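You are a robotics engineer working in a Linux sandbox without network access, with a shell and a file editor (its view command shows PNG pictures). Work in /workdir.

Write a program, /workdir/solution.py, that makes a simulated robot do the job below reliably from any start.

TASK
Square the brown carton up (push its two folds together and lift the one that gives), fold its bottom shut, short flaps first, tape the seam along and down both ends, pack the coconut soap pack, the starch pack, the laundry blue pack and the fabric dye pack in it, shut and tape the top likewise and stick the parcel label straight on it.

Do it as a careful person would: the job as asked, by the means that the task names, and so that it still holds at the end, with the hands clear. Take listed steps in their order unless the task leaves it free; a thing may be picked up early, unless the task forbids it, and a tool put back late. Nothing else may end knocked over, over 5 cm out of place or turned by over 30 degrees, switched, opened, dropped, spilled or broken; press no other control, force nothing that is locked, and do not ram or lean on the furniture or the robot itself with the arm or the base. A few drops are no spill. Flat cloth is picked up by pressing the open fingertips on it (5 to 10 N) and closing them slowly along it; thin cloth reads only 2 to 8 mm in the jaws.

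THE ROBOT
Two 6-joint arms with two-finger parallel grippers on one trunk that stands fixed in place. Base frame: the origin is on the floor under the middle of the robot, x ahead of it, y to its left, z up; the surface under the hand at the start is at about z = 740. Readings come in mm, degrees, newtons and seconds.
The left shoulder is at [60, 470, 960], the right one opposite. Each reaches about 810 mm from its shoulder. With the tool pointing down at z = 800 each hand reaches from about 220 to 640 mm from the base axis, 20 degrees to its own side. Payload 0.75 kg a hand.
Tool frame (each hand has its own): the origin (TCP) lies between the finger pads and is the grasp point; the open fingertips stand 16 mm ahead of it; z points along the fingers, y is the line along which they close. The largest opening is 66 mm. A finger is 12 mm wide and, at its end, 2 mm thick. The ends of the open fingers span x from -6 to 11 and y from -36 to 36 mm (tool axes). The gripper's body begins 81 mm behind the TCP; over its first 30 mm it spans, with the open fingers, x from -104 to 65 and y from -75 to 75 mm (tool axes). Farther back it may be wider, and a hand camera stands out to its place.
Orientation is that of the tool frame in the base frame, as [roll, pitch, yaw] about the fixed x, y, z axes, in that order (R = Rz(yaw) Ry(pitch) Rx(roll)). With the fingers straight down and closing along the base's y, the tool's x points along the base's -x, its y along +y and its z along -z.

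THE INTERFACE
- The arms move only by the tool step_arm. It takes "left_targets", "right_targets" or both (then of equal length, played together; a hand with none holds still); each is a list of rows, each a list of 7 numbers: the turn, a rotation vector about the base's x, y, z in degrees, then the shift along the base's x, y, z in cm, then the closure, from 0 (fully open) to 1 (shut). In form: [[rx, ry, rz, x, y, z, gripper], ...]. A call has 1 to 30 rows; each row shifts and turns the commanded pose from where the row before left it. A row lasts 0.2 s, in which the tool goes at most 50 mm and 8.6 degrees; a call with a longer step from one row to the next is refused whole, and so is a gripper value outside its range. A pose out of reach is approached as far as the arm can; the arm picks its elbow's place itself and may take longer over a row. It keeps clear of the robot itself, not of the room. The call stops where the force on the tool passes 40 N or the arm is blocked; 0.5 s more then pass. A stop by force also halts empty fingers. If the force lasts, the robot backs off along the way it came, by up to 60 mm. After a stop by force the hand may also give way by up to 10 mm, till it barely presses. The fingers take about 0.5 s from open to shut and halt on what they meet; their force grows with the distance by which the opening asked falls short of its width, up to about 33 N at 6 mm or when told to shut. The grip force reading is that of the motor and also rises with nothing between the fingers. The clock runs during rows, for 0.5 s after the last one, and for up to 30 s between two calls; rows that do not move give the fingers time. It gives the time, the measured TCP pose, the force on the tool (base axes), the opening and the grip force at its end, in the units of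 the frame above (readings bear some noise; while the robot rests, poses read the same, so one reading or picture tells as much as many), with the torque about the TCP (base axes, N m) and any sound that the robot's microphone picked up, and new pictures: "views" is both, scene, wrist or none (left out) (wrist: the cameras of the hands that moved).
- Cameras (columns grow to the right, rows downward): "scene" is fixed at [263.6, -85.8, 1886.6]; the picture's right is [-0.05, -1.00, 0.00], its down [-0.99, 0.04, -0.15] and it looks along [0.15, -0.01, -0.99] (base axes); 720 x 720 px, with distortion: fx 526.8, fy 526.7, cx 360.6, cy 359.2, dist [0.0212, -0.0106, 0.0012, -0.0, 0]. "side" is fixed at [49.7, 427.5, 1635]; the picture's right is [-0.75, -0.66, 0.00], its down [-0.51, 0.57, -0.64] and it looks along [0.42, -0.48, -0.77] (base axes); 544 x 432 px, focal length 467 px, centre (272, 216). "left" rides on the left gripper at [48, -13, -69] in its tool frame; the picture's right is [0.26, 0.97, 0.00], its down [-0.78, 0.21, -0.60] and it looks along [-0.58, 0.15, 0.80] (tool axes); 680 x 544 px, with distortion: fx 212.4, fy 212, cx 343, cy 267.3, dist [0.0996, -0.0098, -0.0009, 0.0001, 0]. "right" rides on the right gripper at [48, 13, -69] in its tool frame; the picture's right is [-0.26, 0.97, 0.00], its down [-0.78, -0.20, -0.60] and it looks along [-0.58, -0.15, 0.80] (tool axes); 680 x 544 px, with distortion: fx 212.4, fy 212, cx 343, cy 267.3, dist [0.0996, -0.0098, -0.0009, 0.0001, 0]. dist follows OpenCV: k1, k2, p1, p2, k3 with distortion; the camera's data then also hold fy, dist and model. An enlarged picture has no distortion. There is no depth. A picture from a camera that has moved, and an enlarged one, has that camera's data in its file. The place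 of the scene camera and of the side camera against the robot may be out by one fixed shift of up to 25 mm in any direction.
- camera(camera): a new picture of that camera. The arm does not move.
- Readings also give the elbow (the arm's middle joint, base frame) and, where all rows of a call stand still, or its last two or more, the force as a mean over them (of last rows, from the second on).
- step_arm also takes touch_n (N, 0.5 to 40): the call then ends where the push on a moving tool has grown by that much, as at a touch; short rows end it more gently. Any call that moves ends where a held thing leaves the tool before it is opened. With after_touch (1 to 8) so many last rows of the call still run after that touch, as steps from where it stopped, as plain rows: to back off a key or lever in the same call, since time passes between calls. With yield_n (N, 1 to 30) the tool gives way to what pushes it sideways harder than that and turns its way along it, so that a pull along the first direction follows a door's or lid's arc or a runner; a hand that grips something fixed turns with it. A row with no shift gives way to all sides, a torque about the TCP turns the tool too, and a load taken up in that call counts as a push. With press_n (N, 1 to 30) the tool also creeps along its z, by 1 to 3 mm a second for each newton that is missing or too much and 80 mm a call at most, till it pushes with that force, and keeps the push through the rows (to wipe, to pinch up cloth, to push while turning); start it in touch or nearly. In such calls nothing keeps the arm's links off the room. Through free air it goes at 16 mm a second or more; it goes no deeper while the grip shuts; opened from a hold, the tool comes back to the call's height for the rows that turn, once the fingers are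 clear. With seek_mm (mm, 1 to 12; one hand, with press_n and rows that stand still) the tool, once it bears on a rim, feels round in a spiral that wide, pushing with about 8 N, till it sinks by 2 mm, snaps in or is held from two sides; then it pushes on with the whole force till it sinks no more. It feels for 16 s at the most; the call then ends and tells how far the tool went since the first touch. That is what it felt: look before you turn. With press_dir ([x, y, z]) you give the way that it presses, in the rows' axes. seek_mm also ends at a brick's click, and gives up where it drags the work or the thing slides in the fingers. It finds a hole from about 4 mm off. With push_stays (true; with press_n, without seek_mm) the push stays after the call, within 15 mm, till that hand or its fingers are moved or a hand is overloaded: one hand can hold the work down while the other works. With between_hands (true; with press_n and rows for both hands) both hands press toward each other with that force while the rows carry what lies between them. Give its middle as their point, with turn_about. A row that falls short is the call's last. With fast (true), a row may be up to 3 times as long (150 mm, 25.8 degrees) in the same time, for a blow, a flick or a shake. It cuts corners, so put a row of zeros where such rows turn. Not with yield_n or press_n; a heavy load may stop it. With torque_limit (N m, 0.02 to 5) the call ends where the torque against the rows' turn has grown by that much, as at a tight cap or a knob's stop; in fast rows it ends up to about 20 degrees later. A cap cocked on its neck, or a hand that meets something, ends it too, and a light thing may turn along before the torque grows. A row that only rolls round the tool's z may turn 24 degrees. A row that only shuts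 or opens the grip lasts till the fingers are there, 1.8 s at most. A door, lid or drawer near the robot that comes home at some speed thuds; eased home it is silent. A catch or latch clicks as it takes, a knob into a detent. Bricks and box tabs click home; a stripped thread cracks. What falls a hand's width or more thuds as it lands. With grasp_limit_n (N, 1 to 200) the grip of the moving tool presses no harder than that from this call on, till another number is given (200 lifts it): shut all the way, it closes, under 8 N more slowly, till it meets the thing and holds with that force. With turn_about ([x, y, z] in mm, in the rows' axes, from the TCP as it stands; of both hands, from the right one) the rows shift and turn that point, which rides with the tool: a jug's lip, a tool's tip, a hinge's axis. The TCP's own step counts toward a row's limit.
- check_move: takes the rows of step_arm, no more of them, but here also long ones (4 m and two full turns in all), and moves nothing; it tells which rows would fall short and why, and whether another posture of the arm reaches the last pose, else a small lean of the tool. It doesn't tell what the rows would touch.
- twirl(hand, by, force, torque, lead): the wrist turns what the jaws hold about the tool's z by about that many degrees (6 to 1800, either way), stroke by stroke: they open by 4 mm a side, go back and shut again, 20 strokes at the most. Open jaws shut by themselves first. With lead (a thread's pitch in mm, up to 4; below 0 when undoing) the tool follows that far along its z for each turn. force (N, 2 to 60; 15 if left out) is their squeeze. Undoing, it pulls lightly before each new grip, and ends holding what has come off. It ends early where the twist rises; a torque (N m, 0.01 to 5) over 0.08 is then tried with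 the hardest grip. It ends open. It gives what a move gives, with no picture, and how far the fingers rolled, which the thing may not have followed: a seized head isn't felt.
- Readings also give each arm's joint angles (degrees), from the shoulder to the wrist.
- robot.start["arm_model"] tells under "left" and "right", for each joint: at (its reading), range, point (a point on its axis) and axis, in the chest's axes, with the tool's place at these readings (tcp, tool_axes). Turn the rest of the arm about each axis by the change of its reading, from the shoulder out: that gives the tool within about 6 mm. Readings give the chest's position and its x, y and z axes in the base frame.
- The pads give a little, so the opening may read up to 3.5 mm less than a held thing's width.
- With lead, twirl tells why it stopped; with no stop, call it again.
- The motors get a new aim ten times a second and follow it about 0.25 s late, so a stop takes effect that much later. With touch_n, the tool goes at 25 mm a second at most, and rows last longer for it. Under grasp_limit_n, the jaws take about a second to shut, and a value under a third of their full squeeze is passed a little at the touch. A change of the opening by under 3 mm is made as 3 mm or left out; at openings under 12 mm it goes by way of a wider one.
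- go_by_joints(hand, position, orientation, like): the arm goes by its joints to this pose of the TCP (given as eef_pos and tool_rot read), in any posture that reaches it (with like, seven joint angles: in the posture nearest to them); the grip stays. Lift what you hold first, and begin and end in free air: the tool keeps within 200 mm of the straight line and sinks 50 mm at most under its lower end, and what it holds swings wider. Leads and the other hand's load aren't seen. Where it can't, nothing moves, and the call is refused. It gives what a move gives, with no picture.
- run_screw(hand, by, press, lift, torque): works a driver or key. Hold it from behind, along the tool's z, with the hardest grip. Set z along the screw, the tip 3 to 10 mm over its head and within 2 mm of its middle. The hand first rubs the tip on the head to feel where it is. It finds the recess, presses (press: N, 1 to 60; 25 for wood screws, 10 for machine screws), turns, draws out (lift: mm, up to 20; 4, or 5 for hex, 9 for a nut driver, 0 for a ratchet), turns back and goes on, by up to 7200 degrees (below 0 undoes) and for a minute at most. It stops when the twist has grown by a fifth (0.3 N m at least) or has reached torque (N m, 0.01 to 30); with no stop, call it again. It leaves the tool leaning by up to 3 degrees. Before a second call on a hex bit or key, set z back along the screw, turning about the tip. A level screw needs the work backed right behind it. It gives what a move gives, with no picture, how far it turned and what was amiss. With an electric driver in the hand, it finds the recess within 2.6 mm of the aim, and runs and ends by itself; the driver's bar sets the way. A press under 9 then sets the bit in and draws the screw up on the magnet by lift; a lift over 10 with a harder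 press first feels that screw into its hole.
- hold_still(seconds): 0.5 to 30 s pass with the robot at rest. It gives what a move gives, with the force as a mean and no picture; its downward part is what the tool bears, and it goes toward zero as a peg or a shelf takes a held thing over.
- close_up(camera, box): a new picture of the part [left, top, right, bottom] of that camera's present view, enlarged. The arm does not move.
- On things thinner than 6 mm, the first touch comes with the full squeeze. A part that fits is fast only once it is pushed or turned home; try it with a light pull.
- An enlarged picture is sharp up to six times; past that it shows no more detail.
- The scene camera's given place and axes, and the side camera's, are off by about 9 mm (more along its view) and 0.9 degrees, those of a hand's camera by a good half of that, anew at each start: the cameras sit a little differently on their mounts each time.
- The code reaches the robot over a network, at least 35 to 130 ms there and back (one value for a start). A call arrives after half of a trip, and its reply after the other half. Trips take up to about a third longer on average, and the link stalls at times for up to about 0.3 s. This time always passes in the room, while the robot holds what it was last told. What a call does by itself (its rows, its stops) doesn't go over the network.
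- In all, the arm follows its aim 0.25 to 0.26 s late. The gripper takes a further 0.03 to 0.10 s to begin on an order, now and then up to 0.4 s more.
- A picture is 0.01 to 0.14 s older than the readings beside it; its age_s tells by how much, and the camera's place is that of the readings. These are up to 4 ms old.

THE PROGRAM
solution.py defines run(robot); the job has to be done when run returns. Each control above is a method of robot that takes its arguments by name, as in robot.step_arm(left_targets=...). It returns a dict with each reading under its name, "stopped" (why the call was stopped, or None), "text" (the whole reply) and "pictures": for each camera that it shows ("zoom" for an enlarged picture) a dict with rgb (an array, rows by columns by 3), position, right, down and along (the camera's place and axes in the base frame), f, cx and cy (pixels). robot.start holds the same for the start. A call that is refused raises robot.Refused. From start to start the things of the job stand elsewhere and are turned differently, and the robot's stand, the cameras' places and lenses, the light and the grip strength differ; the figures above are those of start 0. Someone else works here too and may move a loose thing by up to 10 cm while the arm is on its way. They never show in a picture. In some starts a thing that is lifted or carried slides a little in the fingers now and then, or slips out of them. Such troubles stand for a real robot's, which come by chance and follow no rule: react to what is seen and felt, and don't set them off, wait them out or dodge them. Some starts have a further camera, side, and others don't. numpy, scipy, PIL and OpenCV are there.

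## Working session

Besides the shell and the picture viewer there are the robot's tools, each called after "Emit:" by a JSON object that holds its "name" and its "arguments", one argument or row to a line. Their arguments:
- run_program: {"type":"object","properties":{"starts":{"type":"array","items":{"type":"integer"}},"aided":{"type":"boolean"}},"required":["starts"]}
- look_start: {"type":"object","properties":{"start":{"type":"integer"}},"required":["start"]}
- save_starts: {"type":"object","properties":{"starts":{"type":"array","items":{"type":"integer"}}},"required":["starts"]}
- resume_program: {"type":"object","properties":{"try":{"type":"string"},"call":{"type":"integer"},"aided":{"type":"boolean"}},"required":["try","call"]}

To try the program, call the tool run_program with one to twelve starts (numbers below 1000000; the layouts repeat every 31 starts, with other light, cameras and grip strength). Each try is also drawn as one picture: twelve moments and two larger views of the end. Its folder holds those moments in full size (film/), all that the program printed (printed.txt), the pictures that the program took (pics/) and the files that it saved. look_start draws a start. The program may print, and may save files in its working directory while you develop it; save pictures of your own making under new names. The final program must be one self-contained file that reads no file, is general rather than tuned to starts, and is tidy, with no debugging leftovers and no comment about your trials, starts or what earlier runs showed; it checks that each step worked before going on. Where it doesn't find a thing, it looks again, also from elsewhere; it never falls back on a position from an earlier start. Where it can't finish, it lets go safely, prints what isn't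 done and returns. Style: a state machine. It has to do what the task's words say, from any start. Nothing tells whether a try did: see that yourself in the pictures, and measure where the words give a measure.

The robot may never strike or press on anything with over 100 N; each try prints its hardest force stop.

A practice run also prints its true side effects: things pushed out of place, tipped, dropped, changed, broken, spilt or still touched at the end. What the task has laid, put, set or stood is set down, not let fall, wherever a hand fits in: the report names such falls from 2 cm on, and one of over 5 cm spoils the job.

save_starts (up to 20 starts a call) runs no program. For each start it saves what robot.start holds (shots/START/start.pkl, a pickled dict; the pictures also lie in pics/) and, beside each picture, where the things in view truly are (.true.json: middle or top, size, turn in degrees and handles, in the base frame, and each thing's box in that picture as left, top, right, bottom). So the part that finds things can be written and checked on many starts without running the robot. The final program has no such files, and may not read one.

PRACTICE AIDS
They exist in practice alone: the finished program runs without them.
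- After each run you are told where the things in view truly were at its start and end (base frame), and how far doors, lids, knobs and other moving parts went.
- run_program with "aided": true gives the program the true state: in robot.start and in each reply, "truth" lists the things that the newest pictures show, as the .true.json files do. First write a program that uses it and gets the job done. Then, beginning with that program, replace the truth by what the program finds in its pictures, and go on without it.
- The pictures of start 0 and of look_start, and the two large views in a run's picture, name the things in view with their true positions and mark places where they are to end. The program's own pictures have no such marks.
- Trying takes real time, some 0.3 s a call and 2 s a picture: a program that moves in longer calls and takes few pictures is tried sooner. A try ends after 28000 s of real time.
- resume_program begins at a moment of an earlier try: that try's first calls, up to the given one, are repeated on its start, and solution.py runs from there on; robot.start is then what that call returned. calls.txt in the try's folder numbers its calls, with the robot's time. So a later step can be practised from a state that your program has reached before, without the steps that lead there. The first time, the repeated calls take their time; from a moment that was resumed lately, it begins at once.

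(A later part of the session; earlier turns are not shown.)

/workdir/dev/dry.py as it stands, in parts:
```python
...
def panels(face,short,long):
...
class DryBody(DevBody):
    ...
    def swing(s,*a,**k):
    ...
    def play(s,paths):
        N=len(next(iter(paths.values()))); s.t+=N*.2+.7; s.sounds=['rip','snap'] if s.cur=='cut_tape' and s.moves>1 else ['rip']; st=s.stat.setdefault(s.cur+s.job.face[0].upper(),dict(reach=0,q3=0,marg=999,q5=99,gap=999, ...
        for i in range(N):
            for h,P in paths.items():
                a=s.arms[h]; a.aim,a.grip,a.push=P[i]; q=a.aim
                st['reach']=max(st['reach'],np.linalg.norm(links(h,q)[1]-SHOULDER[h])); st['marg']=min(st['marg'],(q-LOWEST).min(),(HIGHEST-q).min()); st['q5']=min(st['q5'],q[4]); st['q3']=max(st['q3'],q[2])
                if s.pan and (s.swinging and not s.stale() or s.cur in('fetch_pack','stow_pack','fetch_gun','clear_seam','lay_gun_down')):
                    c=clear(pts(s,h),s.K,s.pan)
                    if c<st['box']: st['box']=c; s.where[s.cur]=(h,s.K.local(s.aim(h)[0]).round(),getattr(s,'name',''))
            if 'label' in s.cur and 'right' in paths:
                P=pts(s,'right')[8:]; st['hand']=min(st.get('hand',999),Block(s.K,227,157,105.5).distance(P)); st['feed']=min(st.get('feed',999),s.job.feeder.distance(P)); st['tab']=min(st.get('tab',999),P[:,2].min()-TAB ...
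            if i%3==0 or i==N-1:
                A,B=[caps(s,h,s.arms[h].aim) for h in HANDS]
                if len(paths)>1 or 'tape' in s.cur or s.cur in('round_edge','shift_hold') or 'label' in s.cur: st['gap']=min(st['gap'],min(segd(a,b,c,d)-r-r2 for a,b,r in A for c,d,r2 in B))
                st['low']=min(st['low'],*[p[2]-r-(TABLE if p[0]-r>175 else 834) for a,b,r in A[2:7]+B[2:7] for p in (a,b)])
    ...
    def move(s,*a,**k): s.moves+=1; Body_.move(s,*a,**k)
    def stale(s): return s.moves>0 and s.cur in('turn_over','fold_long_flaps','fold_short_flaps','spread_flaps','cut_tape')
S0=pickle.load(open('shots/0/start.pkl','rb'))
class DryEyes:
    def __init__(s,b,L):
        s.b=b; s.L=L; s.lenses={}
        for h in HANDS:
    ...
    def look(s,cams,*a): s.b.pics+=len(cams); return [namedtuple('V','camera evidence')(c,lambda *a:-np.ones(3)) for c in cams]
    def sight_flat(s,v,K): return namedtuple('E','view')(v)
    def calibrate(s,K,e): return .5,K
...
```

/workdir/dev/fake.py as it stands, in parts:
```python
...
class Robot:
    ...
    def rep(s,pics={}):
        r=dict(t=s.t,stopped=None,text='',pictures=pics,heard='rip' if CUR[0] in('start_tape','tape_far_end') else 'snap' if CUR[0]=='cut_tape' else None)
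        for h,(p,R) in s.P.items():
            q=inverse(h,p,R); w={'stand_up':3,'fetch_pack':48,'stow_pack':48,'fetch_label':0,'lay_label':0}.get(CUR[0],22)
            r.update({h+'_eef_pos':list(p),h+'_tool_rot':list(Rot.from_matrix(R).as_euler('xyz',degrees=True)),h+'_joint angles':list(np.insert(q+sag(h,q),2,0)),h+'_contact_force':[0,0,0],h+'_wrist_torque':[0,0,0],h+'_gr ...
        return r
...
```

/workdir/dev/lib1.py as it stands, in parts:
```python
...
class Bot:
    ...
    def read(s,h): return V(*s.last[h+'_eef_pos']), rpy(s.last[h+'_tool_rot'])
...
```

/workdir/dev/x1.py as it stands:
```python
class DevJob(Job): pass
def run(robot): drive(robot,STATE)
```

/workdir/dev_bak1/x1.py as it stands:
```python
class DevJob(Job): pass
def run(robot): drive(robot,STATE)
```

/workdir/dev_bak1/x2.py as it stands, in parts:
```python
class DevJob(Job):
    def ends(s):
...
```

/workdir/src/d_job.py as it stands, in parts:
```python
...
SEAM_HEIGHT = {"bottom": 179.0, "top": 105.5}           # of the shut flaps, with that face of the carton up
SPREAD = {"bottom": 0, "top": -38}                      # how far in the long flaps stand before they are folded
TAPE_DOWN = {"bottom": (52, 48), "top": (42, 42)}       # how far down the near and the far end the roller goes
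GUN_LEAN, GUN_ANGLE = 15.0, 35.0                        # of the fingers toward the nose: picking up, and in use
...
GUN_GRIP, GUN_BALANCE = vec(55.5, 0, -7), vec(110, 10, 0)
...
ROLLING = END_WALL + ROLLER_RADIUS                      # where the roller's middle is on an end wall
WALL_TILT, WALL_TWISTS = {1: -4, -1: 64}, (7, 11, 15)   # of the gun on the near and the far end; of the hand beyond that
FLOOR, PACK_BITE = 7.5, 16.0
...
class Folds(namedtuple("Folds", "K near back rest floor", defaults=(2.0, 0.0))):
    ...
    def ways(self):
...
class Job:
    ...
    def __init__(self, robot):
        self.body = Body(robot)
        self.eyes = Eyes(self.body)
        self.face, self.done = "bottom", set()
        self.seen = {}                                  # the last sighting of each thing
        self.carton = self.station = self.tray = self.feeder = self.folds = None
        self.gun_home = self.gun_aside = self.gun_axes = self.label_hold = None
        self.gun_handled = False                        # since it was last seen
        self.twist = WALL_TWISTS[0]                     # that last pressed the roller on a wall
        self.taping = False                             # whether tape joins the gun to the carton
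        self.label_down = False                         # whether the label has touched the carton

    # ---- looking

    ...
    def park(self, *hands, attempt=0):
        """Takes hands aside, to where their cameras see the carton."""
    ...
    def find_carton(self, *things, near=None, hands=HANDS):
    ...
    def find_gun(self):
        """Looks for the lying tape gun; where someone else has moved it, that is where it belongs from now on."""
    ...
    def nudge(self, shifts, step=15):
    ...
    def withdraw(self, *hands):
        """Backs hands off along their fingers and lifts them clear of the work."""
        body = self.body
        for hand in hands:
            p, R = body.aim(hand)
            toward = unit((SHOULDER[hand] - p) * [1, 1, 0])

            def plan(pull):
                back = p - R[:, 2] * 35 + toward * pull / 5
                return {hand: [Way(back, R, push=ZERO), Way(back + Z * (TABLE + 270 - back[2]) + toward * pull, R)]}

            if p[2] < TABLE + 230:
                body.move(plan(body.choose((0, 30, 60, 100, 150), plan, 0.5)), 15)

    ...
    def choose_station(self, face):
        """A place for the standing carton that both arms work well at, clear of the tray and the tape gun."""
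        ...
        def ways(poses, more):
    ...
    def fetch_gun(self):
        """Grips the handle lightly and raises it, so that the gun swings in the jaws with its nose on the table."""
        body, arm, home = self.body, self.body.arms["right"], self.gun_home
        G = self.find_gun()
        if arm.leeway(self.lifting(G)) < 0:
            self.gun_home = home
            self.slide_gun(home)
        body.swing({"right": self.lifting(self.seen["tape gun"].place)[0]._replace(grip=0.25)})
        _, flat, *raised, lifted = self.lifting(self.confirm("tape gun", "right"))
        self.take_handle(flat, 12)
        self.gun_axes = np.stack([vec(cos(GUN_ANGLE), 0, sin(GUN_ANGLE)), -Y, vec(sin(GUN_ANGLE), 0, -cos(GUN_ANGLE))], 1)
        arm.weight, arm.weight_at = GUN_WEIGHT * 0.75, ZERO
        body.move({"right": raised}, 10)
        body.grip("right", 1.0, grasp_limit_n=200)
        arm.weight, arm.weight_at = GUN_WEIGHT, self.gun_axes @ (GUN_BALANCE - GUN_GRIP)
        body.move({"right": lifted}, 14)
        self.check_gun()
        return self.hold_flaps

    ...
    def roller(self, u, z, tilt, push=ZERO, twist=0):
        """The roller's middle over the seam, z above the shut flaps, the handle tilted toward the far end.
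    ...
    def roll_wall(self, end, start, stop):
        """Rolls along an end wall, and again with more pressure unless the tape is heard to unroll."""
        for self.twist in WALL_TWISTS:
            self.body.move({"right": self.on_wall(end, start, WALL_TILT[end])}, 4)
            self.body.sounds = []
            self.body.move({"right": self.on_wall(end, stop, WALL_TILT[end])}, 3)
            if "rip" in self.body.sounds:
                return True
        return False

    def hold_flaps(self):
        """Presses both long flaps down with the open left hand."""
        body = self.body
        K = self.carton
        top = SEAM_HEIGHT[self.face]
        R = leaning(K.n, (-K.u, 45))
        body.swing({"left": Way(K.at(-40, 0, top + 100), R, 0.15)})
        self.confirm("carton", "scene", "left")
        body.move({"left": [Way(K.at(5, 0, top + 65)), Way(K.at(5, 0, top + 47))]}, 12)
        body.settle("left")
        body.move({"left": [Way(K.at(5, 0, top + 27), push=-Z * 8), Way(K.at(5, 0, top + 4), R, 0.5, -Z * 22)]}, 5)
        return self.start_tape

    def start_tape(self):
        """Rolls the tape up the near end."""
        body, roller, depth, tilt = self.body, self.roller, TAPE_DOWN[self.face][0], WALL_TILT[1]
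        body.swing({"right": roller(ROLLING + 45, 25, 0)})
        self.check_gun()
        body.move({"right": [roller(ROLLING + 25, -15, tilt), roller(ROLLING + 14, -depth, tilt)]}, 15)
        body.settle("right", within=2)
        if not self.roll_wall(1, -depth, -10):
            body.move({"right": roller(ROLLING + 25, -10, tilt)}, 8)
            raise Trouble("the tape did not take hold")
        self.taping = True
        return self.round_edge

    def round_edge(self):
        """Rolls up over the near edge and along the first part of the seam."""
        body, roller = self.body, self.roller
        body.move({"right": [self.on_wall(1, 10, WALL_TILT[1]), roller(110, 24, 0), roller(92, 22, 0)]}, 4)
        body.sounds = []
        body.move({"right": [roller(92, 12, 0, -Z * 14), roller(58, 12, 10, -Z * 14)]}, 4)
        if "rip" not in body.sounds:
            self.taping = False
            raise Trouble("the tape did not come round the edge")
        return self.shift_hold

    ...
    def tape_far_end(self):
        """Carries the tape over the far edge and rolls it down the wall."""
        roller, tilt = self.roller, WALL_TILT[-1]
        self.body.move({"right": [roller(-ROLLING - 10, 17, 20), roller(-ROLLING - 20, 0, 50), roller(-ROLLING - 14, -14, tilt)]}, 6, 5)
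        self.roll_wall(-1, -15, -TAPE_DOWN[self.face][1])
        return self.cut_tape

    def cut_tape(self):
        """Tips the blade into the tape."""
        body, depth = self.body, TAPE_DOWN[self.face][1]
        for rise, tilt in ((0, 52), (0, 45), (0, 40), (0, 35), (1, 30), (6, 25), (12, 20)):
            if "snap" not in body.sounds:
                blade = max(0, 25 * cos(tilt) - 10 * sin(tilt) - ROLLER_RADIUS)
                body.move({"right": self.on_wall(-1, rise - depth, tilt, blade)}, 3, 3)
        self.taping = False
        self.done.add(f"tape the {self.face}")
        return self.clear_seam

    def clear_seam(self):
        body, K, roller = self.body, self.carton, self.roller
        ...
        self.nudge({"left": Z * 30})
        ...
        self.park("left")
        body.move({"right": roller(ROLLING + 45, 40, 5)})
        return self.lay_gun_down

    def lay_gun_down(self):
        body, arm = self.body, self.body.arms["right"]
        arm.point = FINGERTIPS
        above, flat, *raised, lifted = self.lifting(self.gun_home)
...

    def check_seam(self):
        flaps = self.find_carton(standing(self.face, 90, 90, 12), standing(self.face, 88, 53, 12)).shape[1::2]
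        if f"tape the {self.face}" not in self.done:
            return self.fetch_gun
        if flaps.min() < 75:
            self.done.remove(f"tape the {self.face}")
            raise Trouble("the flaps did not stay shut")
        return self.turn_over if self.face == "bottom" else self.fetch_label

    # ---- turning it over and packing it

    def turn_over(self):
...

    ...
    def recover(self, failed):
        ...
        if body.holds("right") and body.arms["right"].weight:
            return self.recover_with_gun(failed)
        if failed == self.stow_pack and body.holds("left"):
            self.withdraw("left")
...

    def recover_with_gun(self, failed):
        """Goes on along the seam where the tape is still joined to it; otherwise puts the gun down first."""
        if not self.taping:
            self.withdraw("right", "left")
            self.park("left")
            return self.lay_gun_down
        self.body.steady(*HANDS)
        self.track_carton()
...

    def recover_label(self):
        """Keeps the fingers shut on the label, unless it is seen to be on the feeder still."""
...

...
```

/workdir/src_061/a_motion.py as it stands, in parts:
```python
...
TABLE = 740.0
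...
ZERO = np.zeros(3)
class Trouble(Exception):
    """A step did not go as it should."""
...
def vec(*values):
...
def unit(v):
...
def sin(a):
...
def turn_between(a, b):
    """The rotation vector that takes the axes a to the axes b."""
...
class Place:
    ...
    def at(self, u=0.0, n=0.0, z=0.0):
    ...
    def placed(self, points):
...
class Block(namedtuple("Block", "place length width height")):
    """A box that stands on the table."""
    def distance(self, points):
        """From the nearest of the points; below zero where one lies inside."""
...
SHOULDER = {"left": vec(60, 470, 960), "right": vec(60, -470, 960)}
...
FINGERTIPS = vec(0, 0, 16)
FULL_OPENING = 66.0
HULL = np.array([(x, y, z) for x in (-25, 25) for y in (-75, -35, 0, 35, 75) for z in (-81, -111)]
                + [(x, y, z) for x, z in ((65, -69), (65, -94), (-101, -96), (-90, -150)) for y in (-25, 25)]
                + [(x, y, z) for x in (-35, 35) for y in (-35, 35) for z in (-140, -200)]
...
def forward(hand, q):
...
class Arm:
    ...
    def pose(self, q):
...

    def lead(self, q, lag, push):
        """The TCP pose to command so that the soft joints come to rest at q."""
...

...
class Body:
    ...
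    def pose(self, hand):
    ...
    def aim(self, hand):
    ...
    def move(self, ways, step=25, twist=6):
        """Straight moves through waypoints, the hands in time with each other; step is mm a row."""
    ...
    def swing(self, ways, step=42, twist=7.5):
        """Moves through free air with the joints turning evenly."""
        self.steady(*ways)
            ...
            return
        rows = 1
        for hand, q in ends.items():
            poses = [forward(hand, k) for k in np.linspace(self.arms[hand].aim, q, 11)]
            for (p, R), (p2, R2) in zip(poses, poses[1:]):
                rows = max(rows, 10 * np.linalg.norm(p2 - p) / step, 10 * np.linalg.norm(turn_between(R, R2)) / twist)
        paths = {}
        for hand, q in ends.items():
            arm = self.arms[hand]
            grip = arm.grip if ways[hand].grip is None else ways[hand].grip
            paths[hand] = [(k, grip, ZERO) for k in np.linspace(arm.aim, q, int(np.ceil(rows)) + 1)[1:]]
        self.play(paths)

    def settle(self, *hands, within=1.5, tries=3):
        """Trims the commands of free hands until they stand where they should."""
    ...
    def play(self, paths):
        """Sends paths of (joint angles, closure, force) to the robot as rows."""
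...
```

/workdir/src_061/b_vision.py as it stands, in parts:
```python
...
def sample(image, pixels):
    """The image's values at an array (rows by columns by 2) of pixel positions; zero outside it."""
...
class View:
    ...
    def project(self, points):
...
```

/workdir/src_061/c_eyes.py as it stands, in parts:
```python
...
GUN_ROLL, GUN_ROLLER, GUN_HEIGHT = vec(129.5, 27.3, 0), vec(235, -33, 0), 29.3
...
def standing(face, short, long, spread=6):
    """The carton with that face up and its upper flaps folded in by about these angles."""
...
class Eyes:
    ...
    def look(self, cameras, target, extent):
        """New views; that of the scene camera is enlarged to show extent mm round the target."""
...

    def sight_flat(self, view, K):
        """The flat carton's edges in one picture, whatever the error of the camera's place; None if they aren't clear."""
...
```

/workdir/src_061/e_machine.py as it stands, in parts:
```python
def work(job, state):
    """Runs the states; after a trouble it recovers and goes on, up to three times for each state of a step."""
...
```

```bash
cd /workdir && python3 - <<'E'
s=open('src/a_motion.py').read()
old=s[s.index("        rows = 1\n        for hand, q in ends.items():"):s.index("    def settle(")]
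new='''        rows = 1
        for hand, q in ends.items():
            poses = [forward(hand, k) for k in self.arms[hand].arch(q, 20)]
            for (p, R), (p2, R2) in zip(poses, poses[1:]):
                rows = max(rows, 20 * np.linalg.norm(p2 - p) / step, 20 * np.linalg.norm(turn_between(R, R2)) / twist)
        paths = {}
        for hand, q in ends.items():
            arm = self.arms[hand]
            grip = arm.grip if ways[hand].grip is None else ways[hand].grip
            paths[hand] = [(k, grip, ZERO) for k in arm.arch(q, int(np.ceil(rows)))[1:]]
        self.play(paths)

'''
s=s.replace(old,new)
s=s.replace('''    def lead(self, q, lag, push):''','''    def arch(self, q, steps):
        """The way to q with the joints turning evenly, and the shoulder drawn back so that the hand leaves and arrives steeply."""
        points = np.array([self.pose(k)[0] for k in np.linspace(self.aim, q, 21)])
        gone = np.append(0, np.cumsum(np.linalg.norm(np.diff(points[:, :2], axis=0), axis=1)))
        wanted = np.minimum(TABLE + CRUISE, np.minimum(points[0, 2] + gone / 2, points[-1, 2] + (gone[-1] - gone) / 2))
        rise = np.degrees((wanted - points[:, 2]) / np.linalg.norm((points - SHOULDER[self.hand])[:, :2], axis=1))
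        back = np.clip(max(rise[1:-1] / sin(np.arange(9, 180, 9))), 0, 9)
        return np.linspace(self.aim, q, steps + 1) - np.outer(sin(np.linspace(0, 180, steps + 1)), vec(0, back, 0, 0, 0, 0))

    def lead(self, q, lag, push):''')
s=s.replace('''FULL_OPENING = 66.0
''','''FULL_OPENING = 66.0
CRUISE = 285.0                                      # the height above the table that is clear of all the work
''')
s=s.replace('''        """Moves through free air with the joints turning evenly."""''','''        """Moves by the joints through free air."""''')
open('src/a_motion.py','w').write(s)

s=open('src/d_job.py').read()
s=s.replace('''        self.taping = False                             # whether tape joins the gun to the carton
''','''        self.strip_whole = False                        # whether the tape has sounded as if laid in one piece
''')
s=s.replace('''        """Backs hands off along their fingers and lifts them clear of the work."""
        body = self.body
        for hand in hands:
            p, R = body.aim(hand)
''','''        """Backs hands off what they press, then along their fingers, and lifts them clear of the work."""
        body = self.body
        for hand in hands:
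            if body.arms[hand].push.any():
                self.nudge({hand: -unit(body.arms[hand].push) * 30}, 10)
            p, R = body.aim(hand)
''')
s=s.replace("WALL_TILT, WALL_TWISTS = {1: -4, -1: 64}, (7, 11, 15)   # of the gun on the near and the far end; of the hand beyond that",
"WALL_TILT, WALL_TWIST = {1: -4, -1: 64}, {1: 10, -1: 8} # of the gun on the near and the far end; of the hand beyond that")
s=s.replace('''        self.twist = WALL_TWISTS[0]                     # that last pressed the roller on a wall
''','''        self.twist = 0                                  # of the hand that presses the roller on a wall
''')
s=s.replace("for self.twist in WALL_TWISTS:","for self.twist in WALL_TWIST[end] + vec(0, 3, 6):")
s=s.replace('"top": (42, 42)}','"top": (45, 43)}').replace('"bottom": (52, 48)','"bottom": (54, 50)')
s=s.replace('''            body.move({"right": roller(ROLLING + 25, -10, tilt)}, 8)
            raise Trouble("the tape did not take hold")
        self.taping = True
''','''            raise Trouble("the tape did not take hold")
''')
s=s.replace('''        if "rip" not in body.sounds:
            self.taping = False
            raise Trouble("the tape did not come round the edge")
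''','''        if set(body.sounds) & {"rip", "snap"} != {"rip"}:
            raise Trouble("the tape did not come round the edge")
''')
s=s.replace('''        body = self.body
        body.move({"right": self.roller(-96, 12, 10, -Z * 14)}, 8)
''','''        body = self.body
        body.sounds = []
        body.move({"right": self.roller(-94, 12, 10, -Z * 14)}, 8)
''')
s=s.replace('''        roller, tilt = self.roller, WALL_TILT[-1]
        self.body.move({"right": [roller(-ROLLING - 10, 17, 20), roller(-ROLLING - 20, 0, 50), roller(-ROLLING - 14, -14, tilt)]}, 6, 5)
        self.roll_wall(-1, -15, -TAPE_DOWN[self.face][1])
''','''        body, roller, tilt = self.body, self.roller, WALL_TILT[-1]
        body.move({"right": [roller(-ROLLING - 10, 17, 20), roller(-ROLLING - 20, 0, 50), roller(-ROLLING - 14, -14, tilt)]}, 6, 5)
        unbroken = set(body.sounds) & {"rip", "snap"} == {"rip"}
        self.strip_whole = self.roll_wall(-1, -15, -TAPE_DOWN[self.face][1]) and unbroken
''')
s=s.replace('''        self.taping = False
        self.done.add(f"tape the {self.face}")
        return self.clear_seam
''','''        return self.clear_seam
''')
s=s.replace('''        body.move({"right": roller(ROLLING + 45, 40, 5)})
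        return self.lay_gun_down
''','''        body.move({"right": roller(ROLLING + 45, 40, 5)})
        if not self.strip_whole or "snap" not in body.sounds:
            raise Trouble("the tape was not laid and cut in one piece")
        self.done.add(f"tape the {self.face}")
        return self.lay_gun_down
''')
old=s[s.index("    def check_seam(self):"):s.index("    # ---- turning it over")]
new='''    def check_seam(self):
        """Makes sure that the flaps lie shut and that the dark gap between them shows nowhere."""
        seen = self.find_carton(standing(self.face, 90, 90, 12), standing(self.face, 88, 53, 12))
        if f"tape the {self.face}" not in self.done:
            return self.fetch_gun
        if seen.shape[1::2].min() < 75 or self.eyes.bare_seam(seen.place, SEAM_HEIGHT[self.face]):
            self.done.remove(f"tape the {self.face}")
            raise Trouble("the tape does not cover the seam")
        return self.turn_over if self.face == "bottom" else self.fetch_label

'''
s=s.replace(old,new)
old=s[s.index("    def recover_with_gun"):s.index("    def recover_label")]
s=s.replace(old,'')
s=s.replace('''            return self.recover_with_gun(failed)
''','''            self.withdraw("right", "left")
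            self.park("left")
            return self.lay_gun_down
''')
s=s.replace('''        body = self.body
        self.taping = False
        if failed == self.turn_over''','''        body = self.body
        if failed == self.turn_over''')
s=s.replace("R, 0.5, -Z * 22)","R, 0.5, -Z * 20)")
s=s.replace('''        body, arm, home = self.body, self.body.arms["right"], self.gun_home
        G = self.find_gun()''','''        body, arm, home = self.body, self.body.arms["right"], self.gun_home
        body.grip("right", 0.25)
        G = self.find_gun()''')
open('src/d_job.py','w').write(s)

s=open('src/c_eyes.py').read()
s=s.replace('''    def sight_flat(''','''    def bare_seam(self, K, height):
        """Whether the gap between the shut flaps shows anywhere as a dark line."""
        view = self.look(["scene"], K.at(z=height), 150)[0]
        pixels = view.project(K.placed(np.moveaxis(np.mgrid[-102:102, -24:25, height:height + 1], 0, -1)[:, :, 0]))
        light = sample(view.rgb, pixels).sum(2).reshape(17, 12, -1).mean(1)
        dip = 1 - light / np.maximum(cv2.morphologyEx(light, cv2.MORPH_CLOSE, np.ones((1, 11))), 1)
        clear = sample(view.free, pixels).reshape(17, -1).min(1) > 0.99
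        return (dip[clear, 8:-8] > 0.1).any()

    def sight_flat(''')
open('src/c_eyes.py','w').write(s)
E
grep -n "taping" src/*.py; sed -i 's/    def sight_flat(s,v,K): return/    def bare_seam(s,*a): return False\n    def sight_flat(s,v,K): return/' dev/dry.py
sed -i "s/heard='rip' if CUR\[0\] in('start_tape','tape_far_end')/heard='rip' if CUR[0] in('start_tape','round_edge','tape_seam','tape_far_end')/" dev/fake.py
python3 - <<'E'
s=open('/workdir/dev/dry.py').read()
s=s.replace("def stale(s): return s.moves>0 and s.cur in('turn_over','fold_long_flaps','fold_short_flaps','spread_flaps','cut_tape')","""def stale(s):
        if s.moves>0 and s.cur in('fold_long_flaps','fold_short_flaps','spread_flaps'):
            f=s.job.face; s.pan=panels(f,*{'fold_long_flaps':(88,53),'fold_short_flaps':(85,SPREAD[f]),'spread_flaps':(0,-38)}[s.cur])
        if s.moves>0 and s.cur=='turn_over': s.K=s.job.station; s.pan=panels('top',0,0)
        return False""")
open('/workdir/dev/dry.py','w').write(s)
E
python3 dev/dry.py dev/x1.py "TURN=10" > /tmp/dry.txt 2>&1; cut -c1-170 /tmp/dry.txt | grep -E "^[0-9]|^t |box -|box [0-9]\(|box 1[0-4]|tape|round|cut|clear|gap -|Error"
```

```text
0 clear_seam bottom fabric dye pack the tape was not laid and cut in one piece
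1 clear_seam bottom fabric dye pack the tape was not laid and cut in one piece
2 clear_seam bottom fabric dye pack the tape was not laid and cut in one piece
3 clear_seam bottom fabric dye pack the tape was not laid and cut in one piece
4 clear_seam bottom fabric dye pack the tape was not laid and cut in one piece
5 clear_seam bottom fabric dye pack the tape was not laid and cut in one piece
6 clear_seam bottom fabric dye pack the tape was not laid and cut in one piece
7 clear_seam bottom fabric dye pack the tape was not laid and cut in one piece
8 clear_seam bottom fabric dye pack the tape was not laid and cut in one piece
9 clear_seam bottom fabric dye pack the tape was not laid and cut in one piece
10 clear_seam bottom fabric dye pack the tape was not laid and cut in one piece
11 clear_seam bottom fabric dye pack the tape was not laid and cut in one piece
12 clear_seam bottom fabric dye pack the tape was not laid and cut in one piece
13 clear_seam bottom fabric dye pack the tape was not laid and cut in one piece
14 clear_seam bottom fabric dye pack the tape was not laid and cut in one piece
15 clear_seam bottom fabric dye pack the tape was not laid and cut in one piece
16 clear_seam bottom fabric dye pack the tape was not laid and cut in one piece
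17 clear_seam bottom fabric dye pack the tape was not laid and cut in one piece
18 clear_seam bottom fabric dye pack the tape was not laid and cut in one piece
19 clear_seam bottom fabric dye pack the tape was not laid and cut in one piece
20 clear_seam bottom fabric dye pack the tape was not laid and cut in one piece
21 clear_seam bottom fabric dye pack the tape was not laid and cut in one piece
22 clear_seam bottom fabric dye pack the tape was not laid and cut in one piece
23 clear_seam bottom fabric dye pack the tape was not laid and cut in one piece
24 clear_seam bottom fabric dye pack the tape was not laid and cut in one piece
25 clear_seam bottom fabric dye pack the tape was not laid and cut in one piece
26 clear_seam bottom fabric dye pack the tape was not laid and cut in one piece
27 clear_seam bottom fabric dye pack the tape was not laid and cut in one piece
28 clear_seam bottom fabric dye pack the tape was not laid and cut in one piece
29 clear_seam bottom fabric dye pack the tape was not laid and cut in one piece
30 clear_seam bottom fabric dye pack the tape was not laid and cut in one piece
t 330.1 pics 66
fold_short_flapsB reach 592(9) q3 124(9) marg 24(9) q5 41(14) gap -4(9) low 164(9) box 18(9) 
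start_tapeB reach 603(9) q3 102(17) marg 8(26) q5 47(0) gap 72(0) low 199(18) box 21(1) 
round_edgeB reach 592(9) q3 84(0) marg 28(9) q5 38(0) gap 34(20) low 199(18) 
tape_seamB reach 532(9) q3 88(0) marg 49(9) q5 37(0) gap 18(14) low 211(20) 
tape_far_endB reach 541(9) q3 87(0) marg 24(9) q5 40(18) gap 12(14) low 89(20) 
cut_tapeB reach 526(9) q3 87(0) marg 26(9) q5 58(8) gap 38(18) low 101(0) 
clear_seamB reach 599(9) q3 110(9) marg 25(9) q5 44(8) low 172(1) box -2(20) ('right', array([ 73.,   0., 222.]), 'fabric dye pack')
```

```bash
cd /workdir && sed -i "s/s.sounds=\['rip','snap'\] if/s.sounds+=['rip','snap'] if/" dev/dry.py && python3 dev/dry.py dev/x1.py "TURN=10" > /tmp/dry.txt 2>&1; cut -c1-170 /tmp/dry.txt | grep -E "^[0-9]|^t |box -|box [0-9]\(|box 1[0-4]|tape.*T |round_edgeT|gap -|Error"
```

```text
t 819.4000000000002 pics 157
fold_short_flapsB reach 592(9) q3 124(9) marg 24(9) q5 41(14) gap -4(9) low 164(9) box 18(9) 
clear_seamB reach 599(9) q3 110(9) marg 25(9) q5 44(8) low 172(1) box -2(20) ('right', array([ 73.,  -0., 149.]), 'fabric dye pack')
lay_gun_downB reach 597(25) q3 135(19) marg 2(12) q5 12(19) low 87(6) box 10(1) ('right', array([218., -33., 322.]), 'fabric dye pack')
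stow_packT reach 599(18) q3 125(26) marg 10(0) q5 31(9) gap 460(1) low 83(20) box 0(0) ('left', array([-48., -30.,  50.]), 'laundry blue pack')
start_tapeT reach 576(9) q3 89(19) marg 8(12) q5 45(8) gap 72(14) low 125(1) box 27(1) 
round_edgeT reach 567(9) q3 91(0) marg 30(9) q5 29(0) gap 34(14) low 125(1) 
tape_seamT reach 498(9) q3 100(0) marg 48(9) q5 23(0) gap 18(14) low 138(1) 
tape_far_endT reach 524(9) q3 100(0) marg 19(9) q5 24(0) gap 12(14) low 23(9) 
cut_tapeT reach 514(9) q3 99(0) marg 21(9) q5 55(0) gap 35(1) low 34(9) 
clear_seamT reach 568(9) q3 118(9) marg 34(9) q5 30(0) low 104(1) box -2(20) ('right', array([ 73.,  -0., 149.]), 'fabric dye pack')
```

```bash
cd /workdir && python3 - <<'E'
s=open('src/d_job.py').read()
s=s.replace('''body.swing({"right": roller(ROLLING + 45, 25, 0)})''','''body.swing({"right": roller(ROLLING + 35, 25, 6)})''')
s=s.replace('''[roller(ROLLING + 25, -15, tilt), roller(ROLLING + 14, -depth, tilt)]''','''[roller(ROLLING + 22, -15, 0), roller(ROLLING + 14, -depth, tilt)]''')
s=s.replace('''body.move({"right": roller(ROLLING + 45, 40, 5)})''','''body.move({"right": roller(ROLLING + 30, 35, 8)})''')
open('src/d_job.py','w').write(s)
E
cat > /tmp/show.py <<'E'
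def show():
    S=job.choose_station('bottom'); o=[int(S.centre[1])]
    o+=[round(Block(S,227,157,200).distance(job.gun_home.at(*p)[None])) for p in (GUN_GRIP,GUN_ROLL)]
    o+=[{k:(round(b.stat[k]['reach']),round(b.stat[k]['box'])) for k in ('fetch_gunB','start_tapeB','round_edgeB','lay_gun_downB')}]
    return str(o)+'\n'
E
python3 dev/dry.py dev/x1.py "TURN=10;TWIST=2;USE=(8,9,14,20,25);exec(open('/tmp/show.py').read());SHOW='show()'" > /tmp/dry.txt 2>&1; head -6 /tmp/dry.txt | cut -c1-200
```

```text
8 [-2, 142, 105, {'fetch_gunB': (484, 115), 'start_tapeB': (564, 40), 'round_edgeB': (572, 999), 'lay_gun_downB': (560, 55)}]
 | 9 [20, 117, 88, {'fetch_gunB': (510, 78), 'start_tapeB': (576, 40), 'round_edgeB': (583, 999), 'lay_gun_downB': (572, 50)}]
 | 14 [16, 122, 106, {'fetch_gunB': (538, 56), 'start_tapeB': (574, 40), 'round_edgeB': (581, 999), 'lay_gun_downB': (570, 56)}]
 | 20 [18, 116, 106, {'fetch_gunB': (537, 53), 'start_tapeB': (575, 40), 'round_edgeB': (582, 999), 'lay_gun_downB': (571, 53)}]
 | 25 [20, 98, 84, {'fetch_gunB': (550, 31), 'start_tapeB': (576, 40), 'round_edgeB': (583, 999), 'lay_gun_downB': (573, 31)}]
 | t 823.7999999999996 pics 157
```

```bash
cd /workdir && python3 mk.py dev/x1.py && timeout 550 python3 dev/fake.py 9 2>&1 | tail -5 | cut -c1-200
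```

```text
 see#493 carton [384 20] -29 [90 88 89 89 89] s0.93 d0.1 
 see#496 label [397 46] -29 s0.96 d0.3 
== end @496 t885
UNDONE []
cpu 27.161502361297607
```

Emit:
{"name": "run_program", "arguments": {
  "starts": [40,45,51,56,43,44,47,49,50,52,53,57],
  "aided": true
}}

```text
start 40: the program ran to its end; ended at 355 s after 182 calls; force stops 0; side effects: none; picture: runs/064_start40/film.png
truly, at the start (base frame, mm): brown carton middle [430.0, 148.0, 742.0], turned -87.0 degrees; coconut soap pack middle [533.0, 516.0, 762.0], turned -90.0 degrees; brown carton inside top [385.0, 146.0, 818.0], turned -87.0 degrees; starch pack middle [445.0, 515.0, 761.0], turned -90.0 degrees; laundry blue pack middle [534.0, 388.0, 759.0], turned -90.0 degrees; fabric dye pack middle [446.0, 387.0, 758.0], turned -90.0 degrees; parcel label middle [411.0, -402.0, 815.0], turned -83.0 degrees; brown carton back bottom flap middle [350.0, -6.0, 751.0], turned to 0.0 degrees (shut 90.0, open 0.0); brown carton back wall middle [438.0, -1.0, 751.0], turned to 178.0 degrees (shut 90.0, open 0.0); brown carton front bottom flap middle [341.0, 143.0, 742.0], turned to 0.0 degrees (shut 90.0, open 0.0); brown carton left bottom flap middle [343.0, 179.0, 748.0], turned to 0.0 degrees (shut 90.0, open 0.0); brown carton left wall middle [428.0, 184.0, 748.0], turned to 2.0 degrees (shut 90.0, open 0.0); brown carton back top flap middle [527.0, 4.0, 751.0], turned to 0.0 degrees (shut 90.0, open 0.0); blue tape gun middle [426.0, -199.0, 769.0], turned -4.0 degrees; brown carton front top flap middle [519.0, 154.0, 742.0], turned to 0.0 degrees (shut 90.0, open 0.0); brown carton left top flap middle [513.0, 188.0, 748.0], turned to 0.0 degrees (shut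 90.0, open 0.0)
truly, at the end (base frame, mm): brown carton middle [413.0, 109.0, 742.0], turned -93.0 degrees; coconut soap pack middle [536.0, 512.0, 762.0], turned -87.0 degrees; brown carton inside top [369.0, 111.0, 818.0], turned -93.0 degrees; starch pack middle [448.0, 508.0, 761.0], turned -87.0 degrees; laundry blue pack middle [542.0, 384.0, 759.0], turned -87.0 degrees; fabric dye pack middle [454.0, 380.0, 758.0], turned -87.0 degrees; parcel label middle [411.0, -402.0, 815.0], turned -83.0 degrees; label feeder middle [437.0, -399.0, 777.0], turned -83.0 degrees; blue tape gun middle [427.0, -233.0, 769.0], turned -3.0 degrees; brown carton left wall middle [416.0, 158.0, 787.0], turned to 34.1 degrees (shut 90.0, open 0.0); brown carton left bottom flap middle [331.0, 163.0, 787.0], turned to -0.2 degrees (shut 90.0, open 0.0); brown carton left top flap middle [500.0, 153.0, 787.0], turned to 0.0 degrees (shut 90.0, open 0.0); goods tray middle [495.0, 446.0, 745.0], turned -177.0 degrees; brown carton back wall middle [406.0, -15.0, 830.0], turned to 145.9 degrees (shut 90.0, open 0.0); brown carton front bottom flap middle [324.0, 114.0, 742.0], turned to 1.0 degrees (shut 90.0, open 0.0); brown carton back bottom flap middle [318.0, -10.0, 830.0], turned to 0.1 degrees (shut 90.0, open 0.0)
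truly, parts that move: brown carton back bottom flap turns from 90 (shut) to 0 (open) degrees: 0 at the start, 0 to 0.1 on the way, 0.1 at the end; brown carton back wall turns from 90 (shut) to 0 (open) degrees: 178 at the start, 77.9 to 178 on the way, 145.9 at the end; brown carton front bottom flap turns from 90 (shut) to 0 (open) degrees: 0 at the start, 0 to 1.1 on the way, 1 at the end; brown carton left bottom flap turns from 90 (shut) to 0 (open) degrees: 0 at the start, -0.2 to 0 on the way, -0.2 at the end; brown carton left wall turns from 90 (shut) to 0 (open) degrees: 2 at the start, 2 to 102.1 on the way, 34.1 at the end; brown carton back top flap turns from 90 (shut) to 0 (open) degrees: 0 at the start, 0 to 0 on the way, 0 at the end; brown carton front top flap turns from 90 (shut) to 0 (open) degrees: 0 at the start, 0 to 1.2 on the way, 1.2 at the end; brown carton left top flap turns from 90 (shut) to 0 (open) degrees: 0 at the start, 0 to 0 on the way, 0 at the end
square: the carton did not stay square.
square: the right arm can't go straight to [371. 124. 887.].
square: the carton did not stay square.
square: the carton did not stay square.

start 45: the program ran to its end; ended at 929 s after 459 calls; force stops 0; side effects: none; picture: runs/064_start45/film.png
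truly, at the start (base frame, mm): brown carton middle [446.0, 140.0, 742.0], turned -90.0 degrees; coconut soap pack middle [585.0, 378.0, 762.0], turned 131.0 degrees; brown carton inside top [401.0, 140.0, 818.0], turned -90.0 degrees; starch pack middle [651.0, 436.0, 761.0], turned 131.0 degrees; laundry blue pack middle [501.0, 474.0, 759.0], turned 131.0 degrees; fabric dye pack middle [567.0, 532.0, 758.0], turned 131.0 degrees; parcel label middle [420.0, -372.0, 815.0], turned -90.0 degrees; brown carton back bottom flap middle [357.0, -10.0, 751.0], turned to 0.0 degrees (shut 90.0, open 0.0); brown carton back wall middle [446.0, -10.0, 751.0], turned to 178.0 degrees (shut 90.0, open 0.0); brown carton front bottom flap middle [357.0, 140.0, 742.0], turned to 0.0 degrees (shut 90.0, open 0.0); goods tray middle [576.0, 455.0, 745.0], turned 41.0 degrees; brown carton left bottom flap middle [361.0, 175.0, 748.0], turned to 0.0 degrees (shut 90.0, open 0.0); brown carton left wall middle [446.0, 175.0, 748.0], turned to 2.0 degrees (shut 90.0, open 0.0); brown carton back top flap middle [535.0, -10.0, 751.0], turned to 0.0 degrees (shut 90.0, open 0.0); blue tape gun middle [451.0, -215.0, 769.0], turned 0.0 degrees; brown carton left top flap middle [531.0, 175.0, 748.0], turned to 0.0 degrees (shut 90.0, open 0.0)
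truly, at the end (base frame, mm): brown carton middle [351.0, -52.0, 792.0], turned 148.0 degrees; coconut soap pack middle [418.0, -49.0, 765.0], turned 155.0 degrees; brown carton inside top [392.0, 13.0, 748.0], turned 148.0 degrees; starch pack middle [452.0, 16.0, 764.0], turned 153.0 degrees; laundry blue pack middle [333.0, 8.0, 762.0], turned 143.0 degrees; fabric dye pack middle [369.0, 66.0, 761.0], turned 148.0 degrees; parcel label middle [407.0, 34.0, 845.0], turned 59.0 degrees; label feeder middle [446.0, -372.0, 777.0], turned -90.0 degrees; blue tape gun middle [453.0, -216.0, 769.0], turned 0.0 degrees; brown carton front top flap middle [371.0, -20.0, 843.0], turned to 90.5 degrees (shut 90.0, open 0.0); brown carton left top flap middle [454.0, -25.0, 838.0], turned to 92.0 degrees (shut 90.0, open 0.0); brown carton right top flap middle [329.0, 52.0, 838.0], turned to 92.1 degrees (shut 90.0, open 0.0); brown carton back top flap middle [412.0, 46.0, 843.0], turned to 90.4 degrees (shut 90.0, open 0.0); brown carton left wall middle [487.0, -45.0, 792.0], turned to 89.9 degrees (shut 90.0, open 0.0); brown carton back wall middle [432.0, 79.0, 792.0], turned to 90.1 degrees (shut 90.0, open 0.0); brown carton right wall middle [296.0, 72.0, 792.0], turned to 89.9 degrees (shut 90.0, open 0.0)
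truly, parts that move: brown carton back bottom flap turns from 90 (shut) to 0 (open) degrees: 0 at the start, -7.4 to 91.9 on the way, 90 at the end; brown carton back wall turns from 90 (shut) to 0 (open) degrees: 178 at the start, 46 to 178 on the way, 90.1 at the end; brown carton front bottom flap turns from 90 (shut) to 0 (open) degrees: 0 at the start, -1.6 to 91.9 on the way, 90 at the end; brown carton left bottom flap turns from 90 (shut) to 0 (open) degrees: 0 at the start, 0 to 169.4 on the way, 89.7 at the end; brown carton left wall turns from 90 (shut) to 0 (open) degrees: 2 at the start, 2 to 134 on the way, 89.9 at the end; brown carton back top flap turns from 90 (shut) to 0 (open) degrees: 0 at the start, -75 to 90.7 on the way, 90.4 at the end; brown carton left top flap turns from 90 (shut) to 0 (open) degrees: 0 at the start, 0 to 136.7 on the way, 92 at the end; brown carton front top flap turns from 90 (shut) to 0 (open) degrees: 0 at the start, -65.3 to 90.7 on the way, 90.5 at the end

start 51: the program ran to its end; ended at 492 s after 259 calls; force stops 3, the hardest at 40 N; side effects: carton left is still touched; picture: runs/064_start51/film.png
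truly, at the start (base frame, mm): brown carton middle [425.0, 113.0, 742.0], turned -79.0 degrees; coconut soap pack middle [602.0, 461.0, 762.0], turned -113.0 degrees; brown carton inside top [381.0, 105.0, 818.0], turned -79.0 degrees; starch pack middle [521.0, 495.0, 761.0], turned -113.0 degrees; laundry blue pack middle [553.0, 343.0, 759.0], turned -113.0 degrees; fabric dye pack middle [472.0, 377.0, 758.0], turned -113.0 degrees; parcel label middle [427.0, -404.0, 815.0], turned -76.0 degrees; brown carton back bottom flap middle [366.0, -51.0, 751.0], turned to 0.0 degrees (shut 90.0, open 0.0); brown carton left wall middle [419.0, 147.0, 748.0], turned to 2.0 degrees (shut 90.0, open 0.0); brown carton left bottom flap middle [335.0, 132.0, 748.0], turned to 0.0 degrees (shut 90.0, open 0.0); goods tray middle [537.0, 419.0, 745.0], turned 157.0 degrees; brown carton left top flap middle [502.0, 163.0, 748.0], turned to 0.0 degrees (shut 90.0, open 0.0); brown carton front bottom flap middle [338.0, 96.0, 742.0], turned to 0.0 degrees (shut 90.0, open 0.0); brown carton back wall middle [453.0, -34.0, 751.0], turned to 178.0 degrees (shut 90.0, open 0.0); brown carton front top flap middle [513.0, 130.0, 742.0], turned to 0.0 degrees (shut 90.0, open 0.0); blue tape gun middle [446.0, -202.0, 769.0], turned -6.0 degrees
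truly, at the end (base frame, mm): brown carton middle [278.0, -17.0, 866.0], turned -22.0 degrees; coconut soap pack middle [602.0, 461.0, 762.0], turned -113.0 degrees; brown carton inside top [307.0, 55.0, 911.0], turned -22.0 degrees; starch pack middle [521.0, 495.0, 761.0], turned -113.0 degrees; laundry blue pack middle [553.0, 343.0, 759.0], turned -113.0 degrees; fabric dye pack middle [472.0, 377.0, 758.0], turned -113.0 degrees; parcel label middle [427.0, -404.0, 815.0], turned -76.0 degrees; label feeder middle [452.0, -397.0, 777.0], turned -76.0 degrees; brown carton back bottom flap middle [326.0, 96.0, 940.0], turned to 53.6 degrees (shut 90.0, open 0.0); brown carton back wall middle [338.0, 125.0, 866.0], turned to 91.2 degrees (shut 90.0, open 0.0); brown carton left bottom flap middle [239.0, 81.0, 905.0], turned to 101.8 degrees (shut 90.0, open 0.0); brown carton front bottom flap middle [290.0, 12.0, 940.0], turned to 53.6 degrees (shut 90.0, open 0.0); brown carton right bottom flap middle [378.0, 27.0, 905.0], turned to 103.1 degrees (shut 90.0, open 0.0); brown carton left wall middle [204.0, 95.0, 866.0], turned to 88.8 degrees (shut 90.0, open 0.0); brown carton right wall middle [412.0, 13.0, 866.0], turned to 88.8 degrees (shut 90.0, open 0.0); brown carton back top flap middle [338.0, 125.0, 778.0], turned to -0.2 degrees (shut 90.0, open 0.0)
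truly, parts that move: brown carton back bottom flap turns from 90 (shut) to 0 (open) degrees: 0 at the start, -7.5 to 90.8 on the way, 53.6 at the end; brown carton left wall turns from 90 (shut) to 0 (open) degrees: 2 at the start, 2 to 133.9 on the way, 88.8 at the end; brown carton left bottom flap turns from 90 (shut) to 0 (open) degrees: 0 at the start, 0 to 167 on the way, 101.8 at the end; brown carton left top flap turns from 90 (shut) to 0 (open) degrees: 0 at the start, 0 to 0 on the way, 0 at the end; brown carton front bottom flap turns from 90 (shut) to 0 (open) degrees: 0 at the start, -1.5 to 90.9 on the way, 53.6 at the end; brown carton back wall turns from 90 (shut) to 0 (open) degrees: 178 at the start, 46.1 to 178 on the way, 91.2 at the end; brown carton front top flap turns from 90 (shut) to 0 (open) degrees: 0 at the start, 0 to 2.9 on the way, 2.4 at the end; brown carton back top flap turns from 90 (shut) to 0 (open) degrees: 0 at the start, -1.6 to 1.1 on the way, -0.2 at the end
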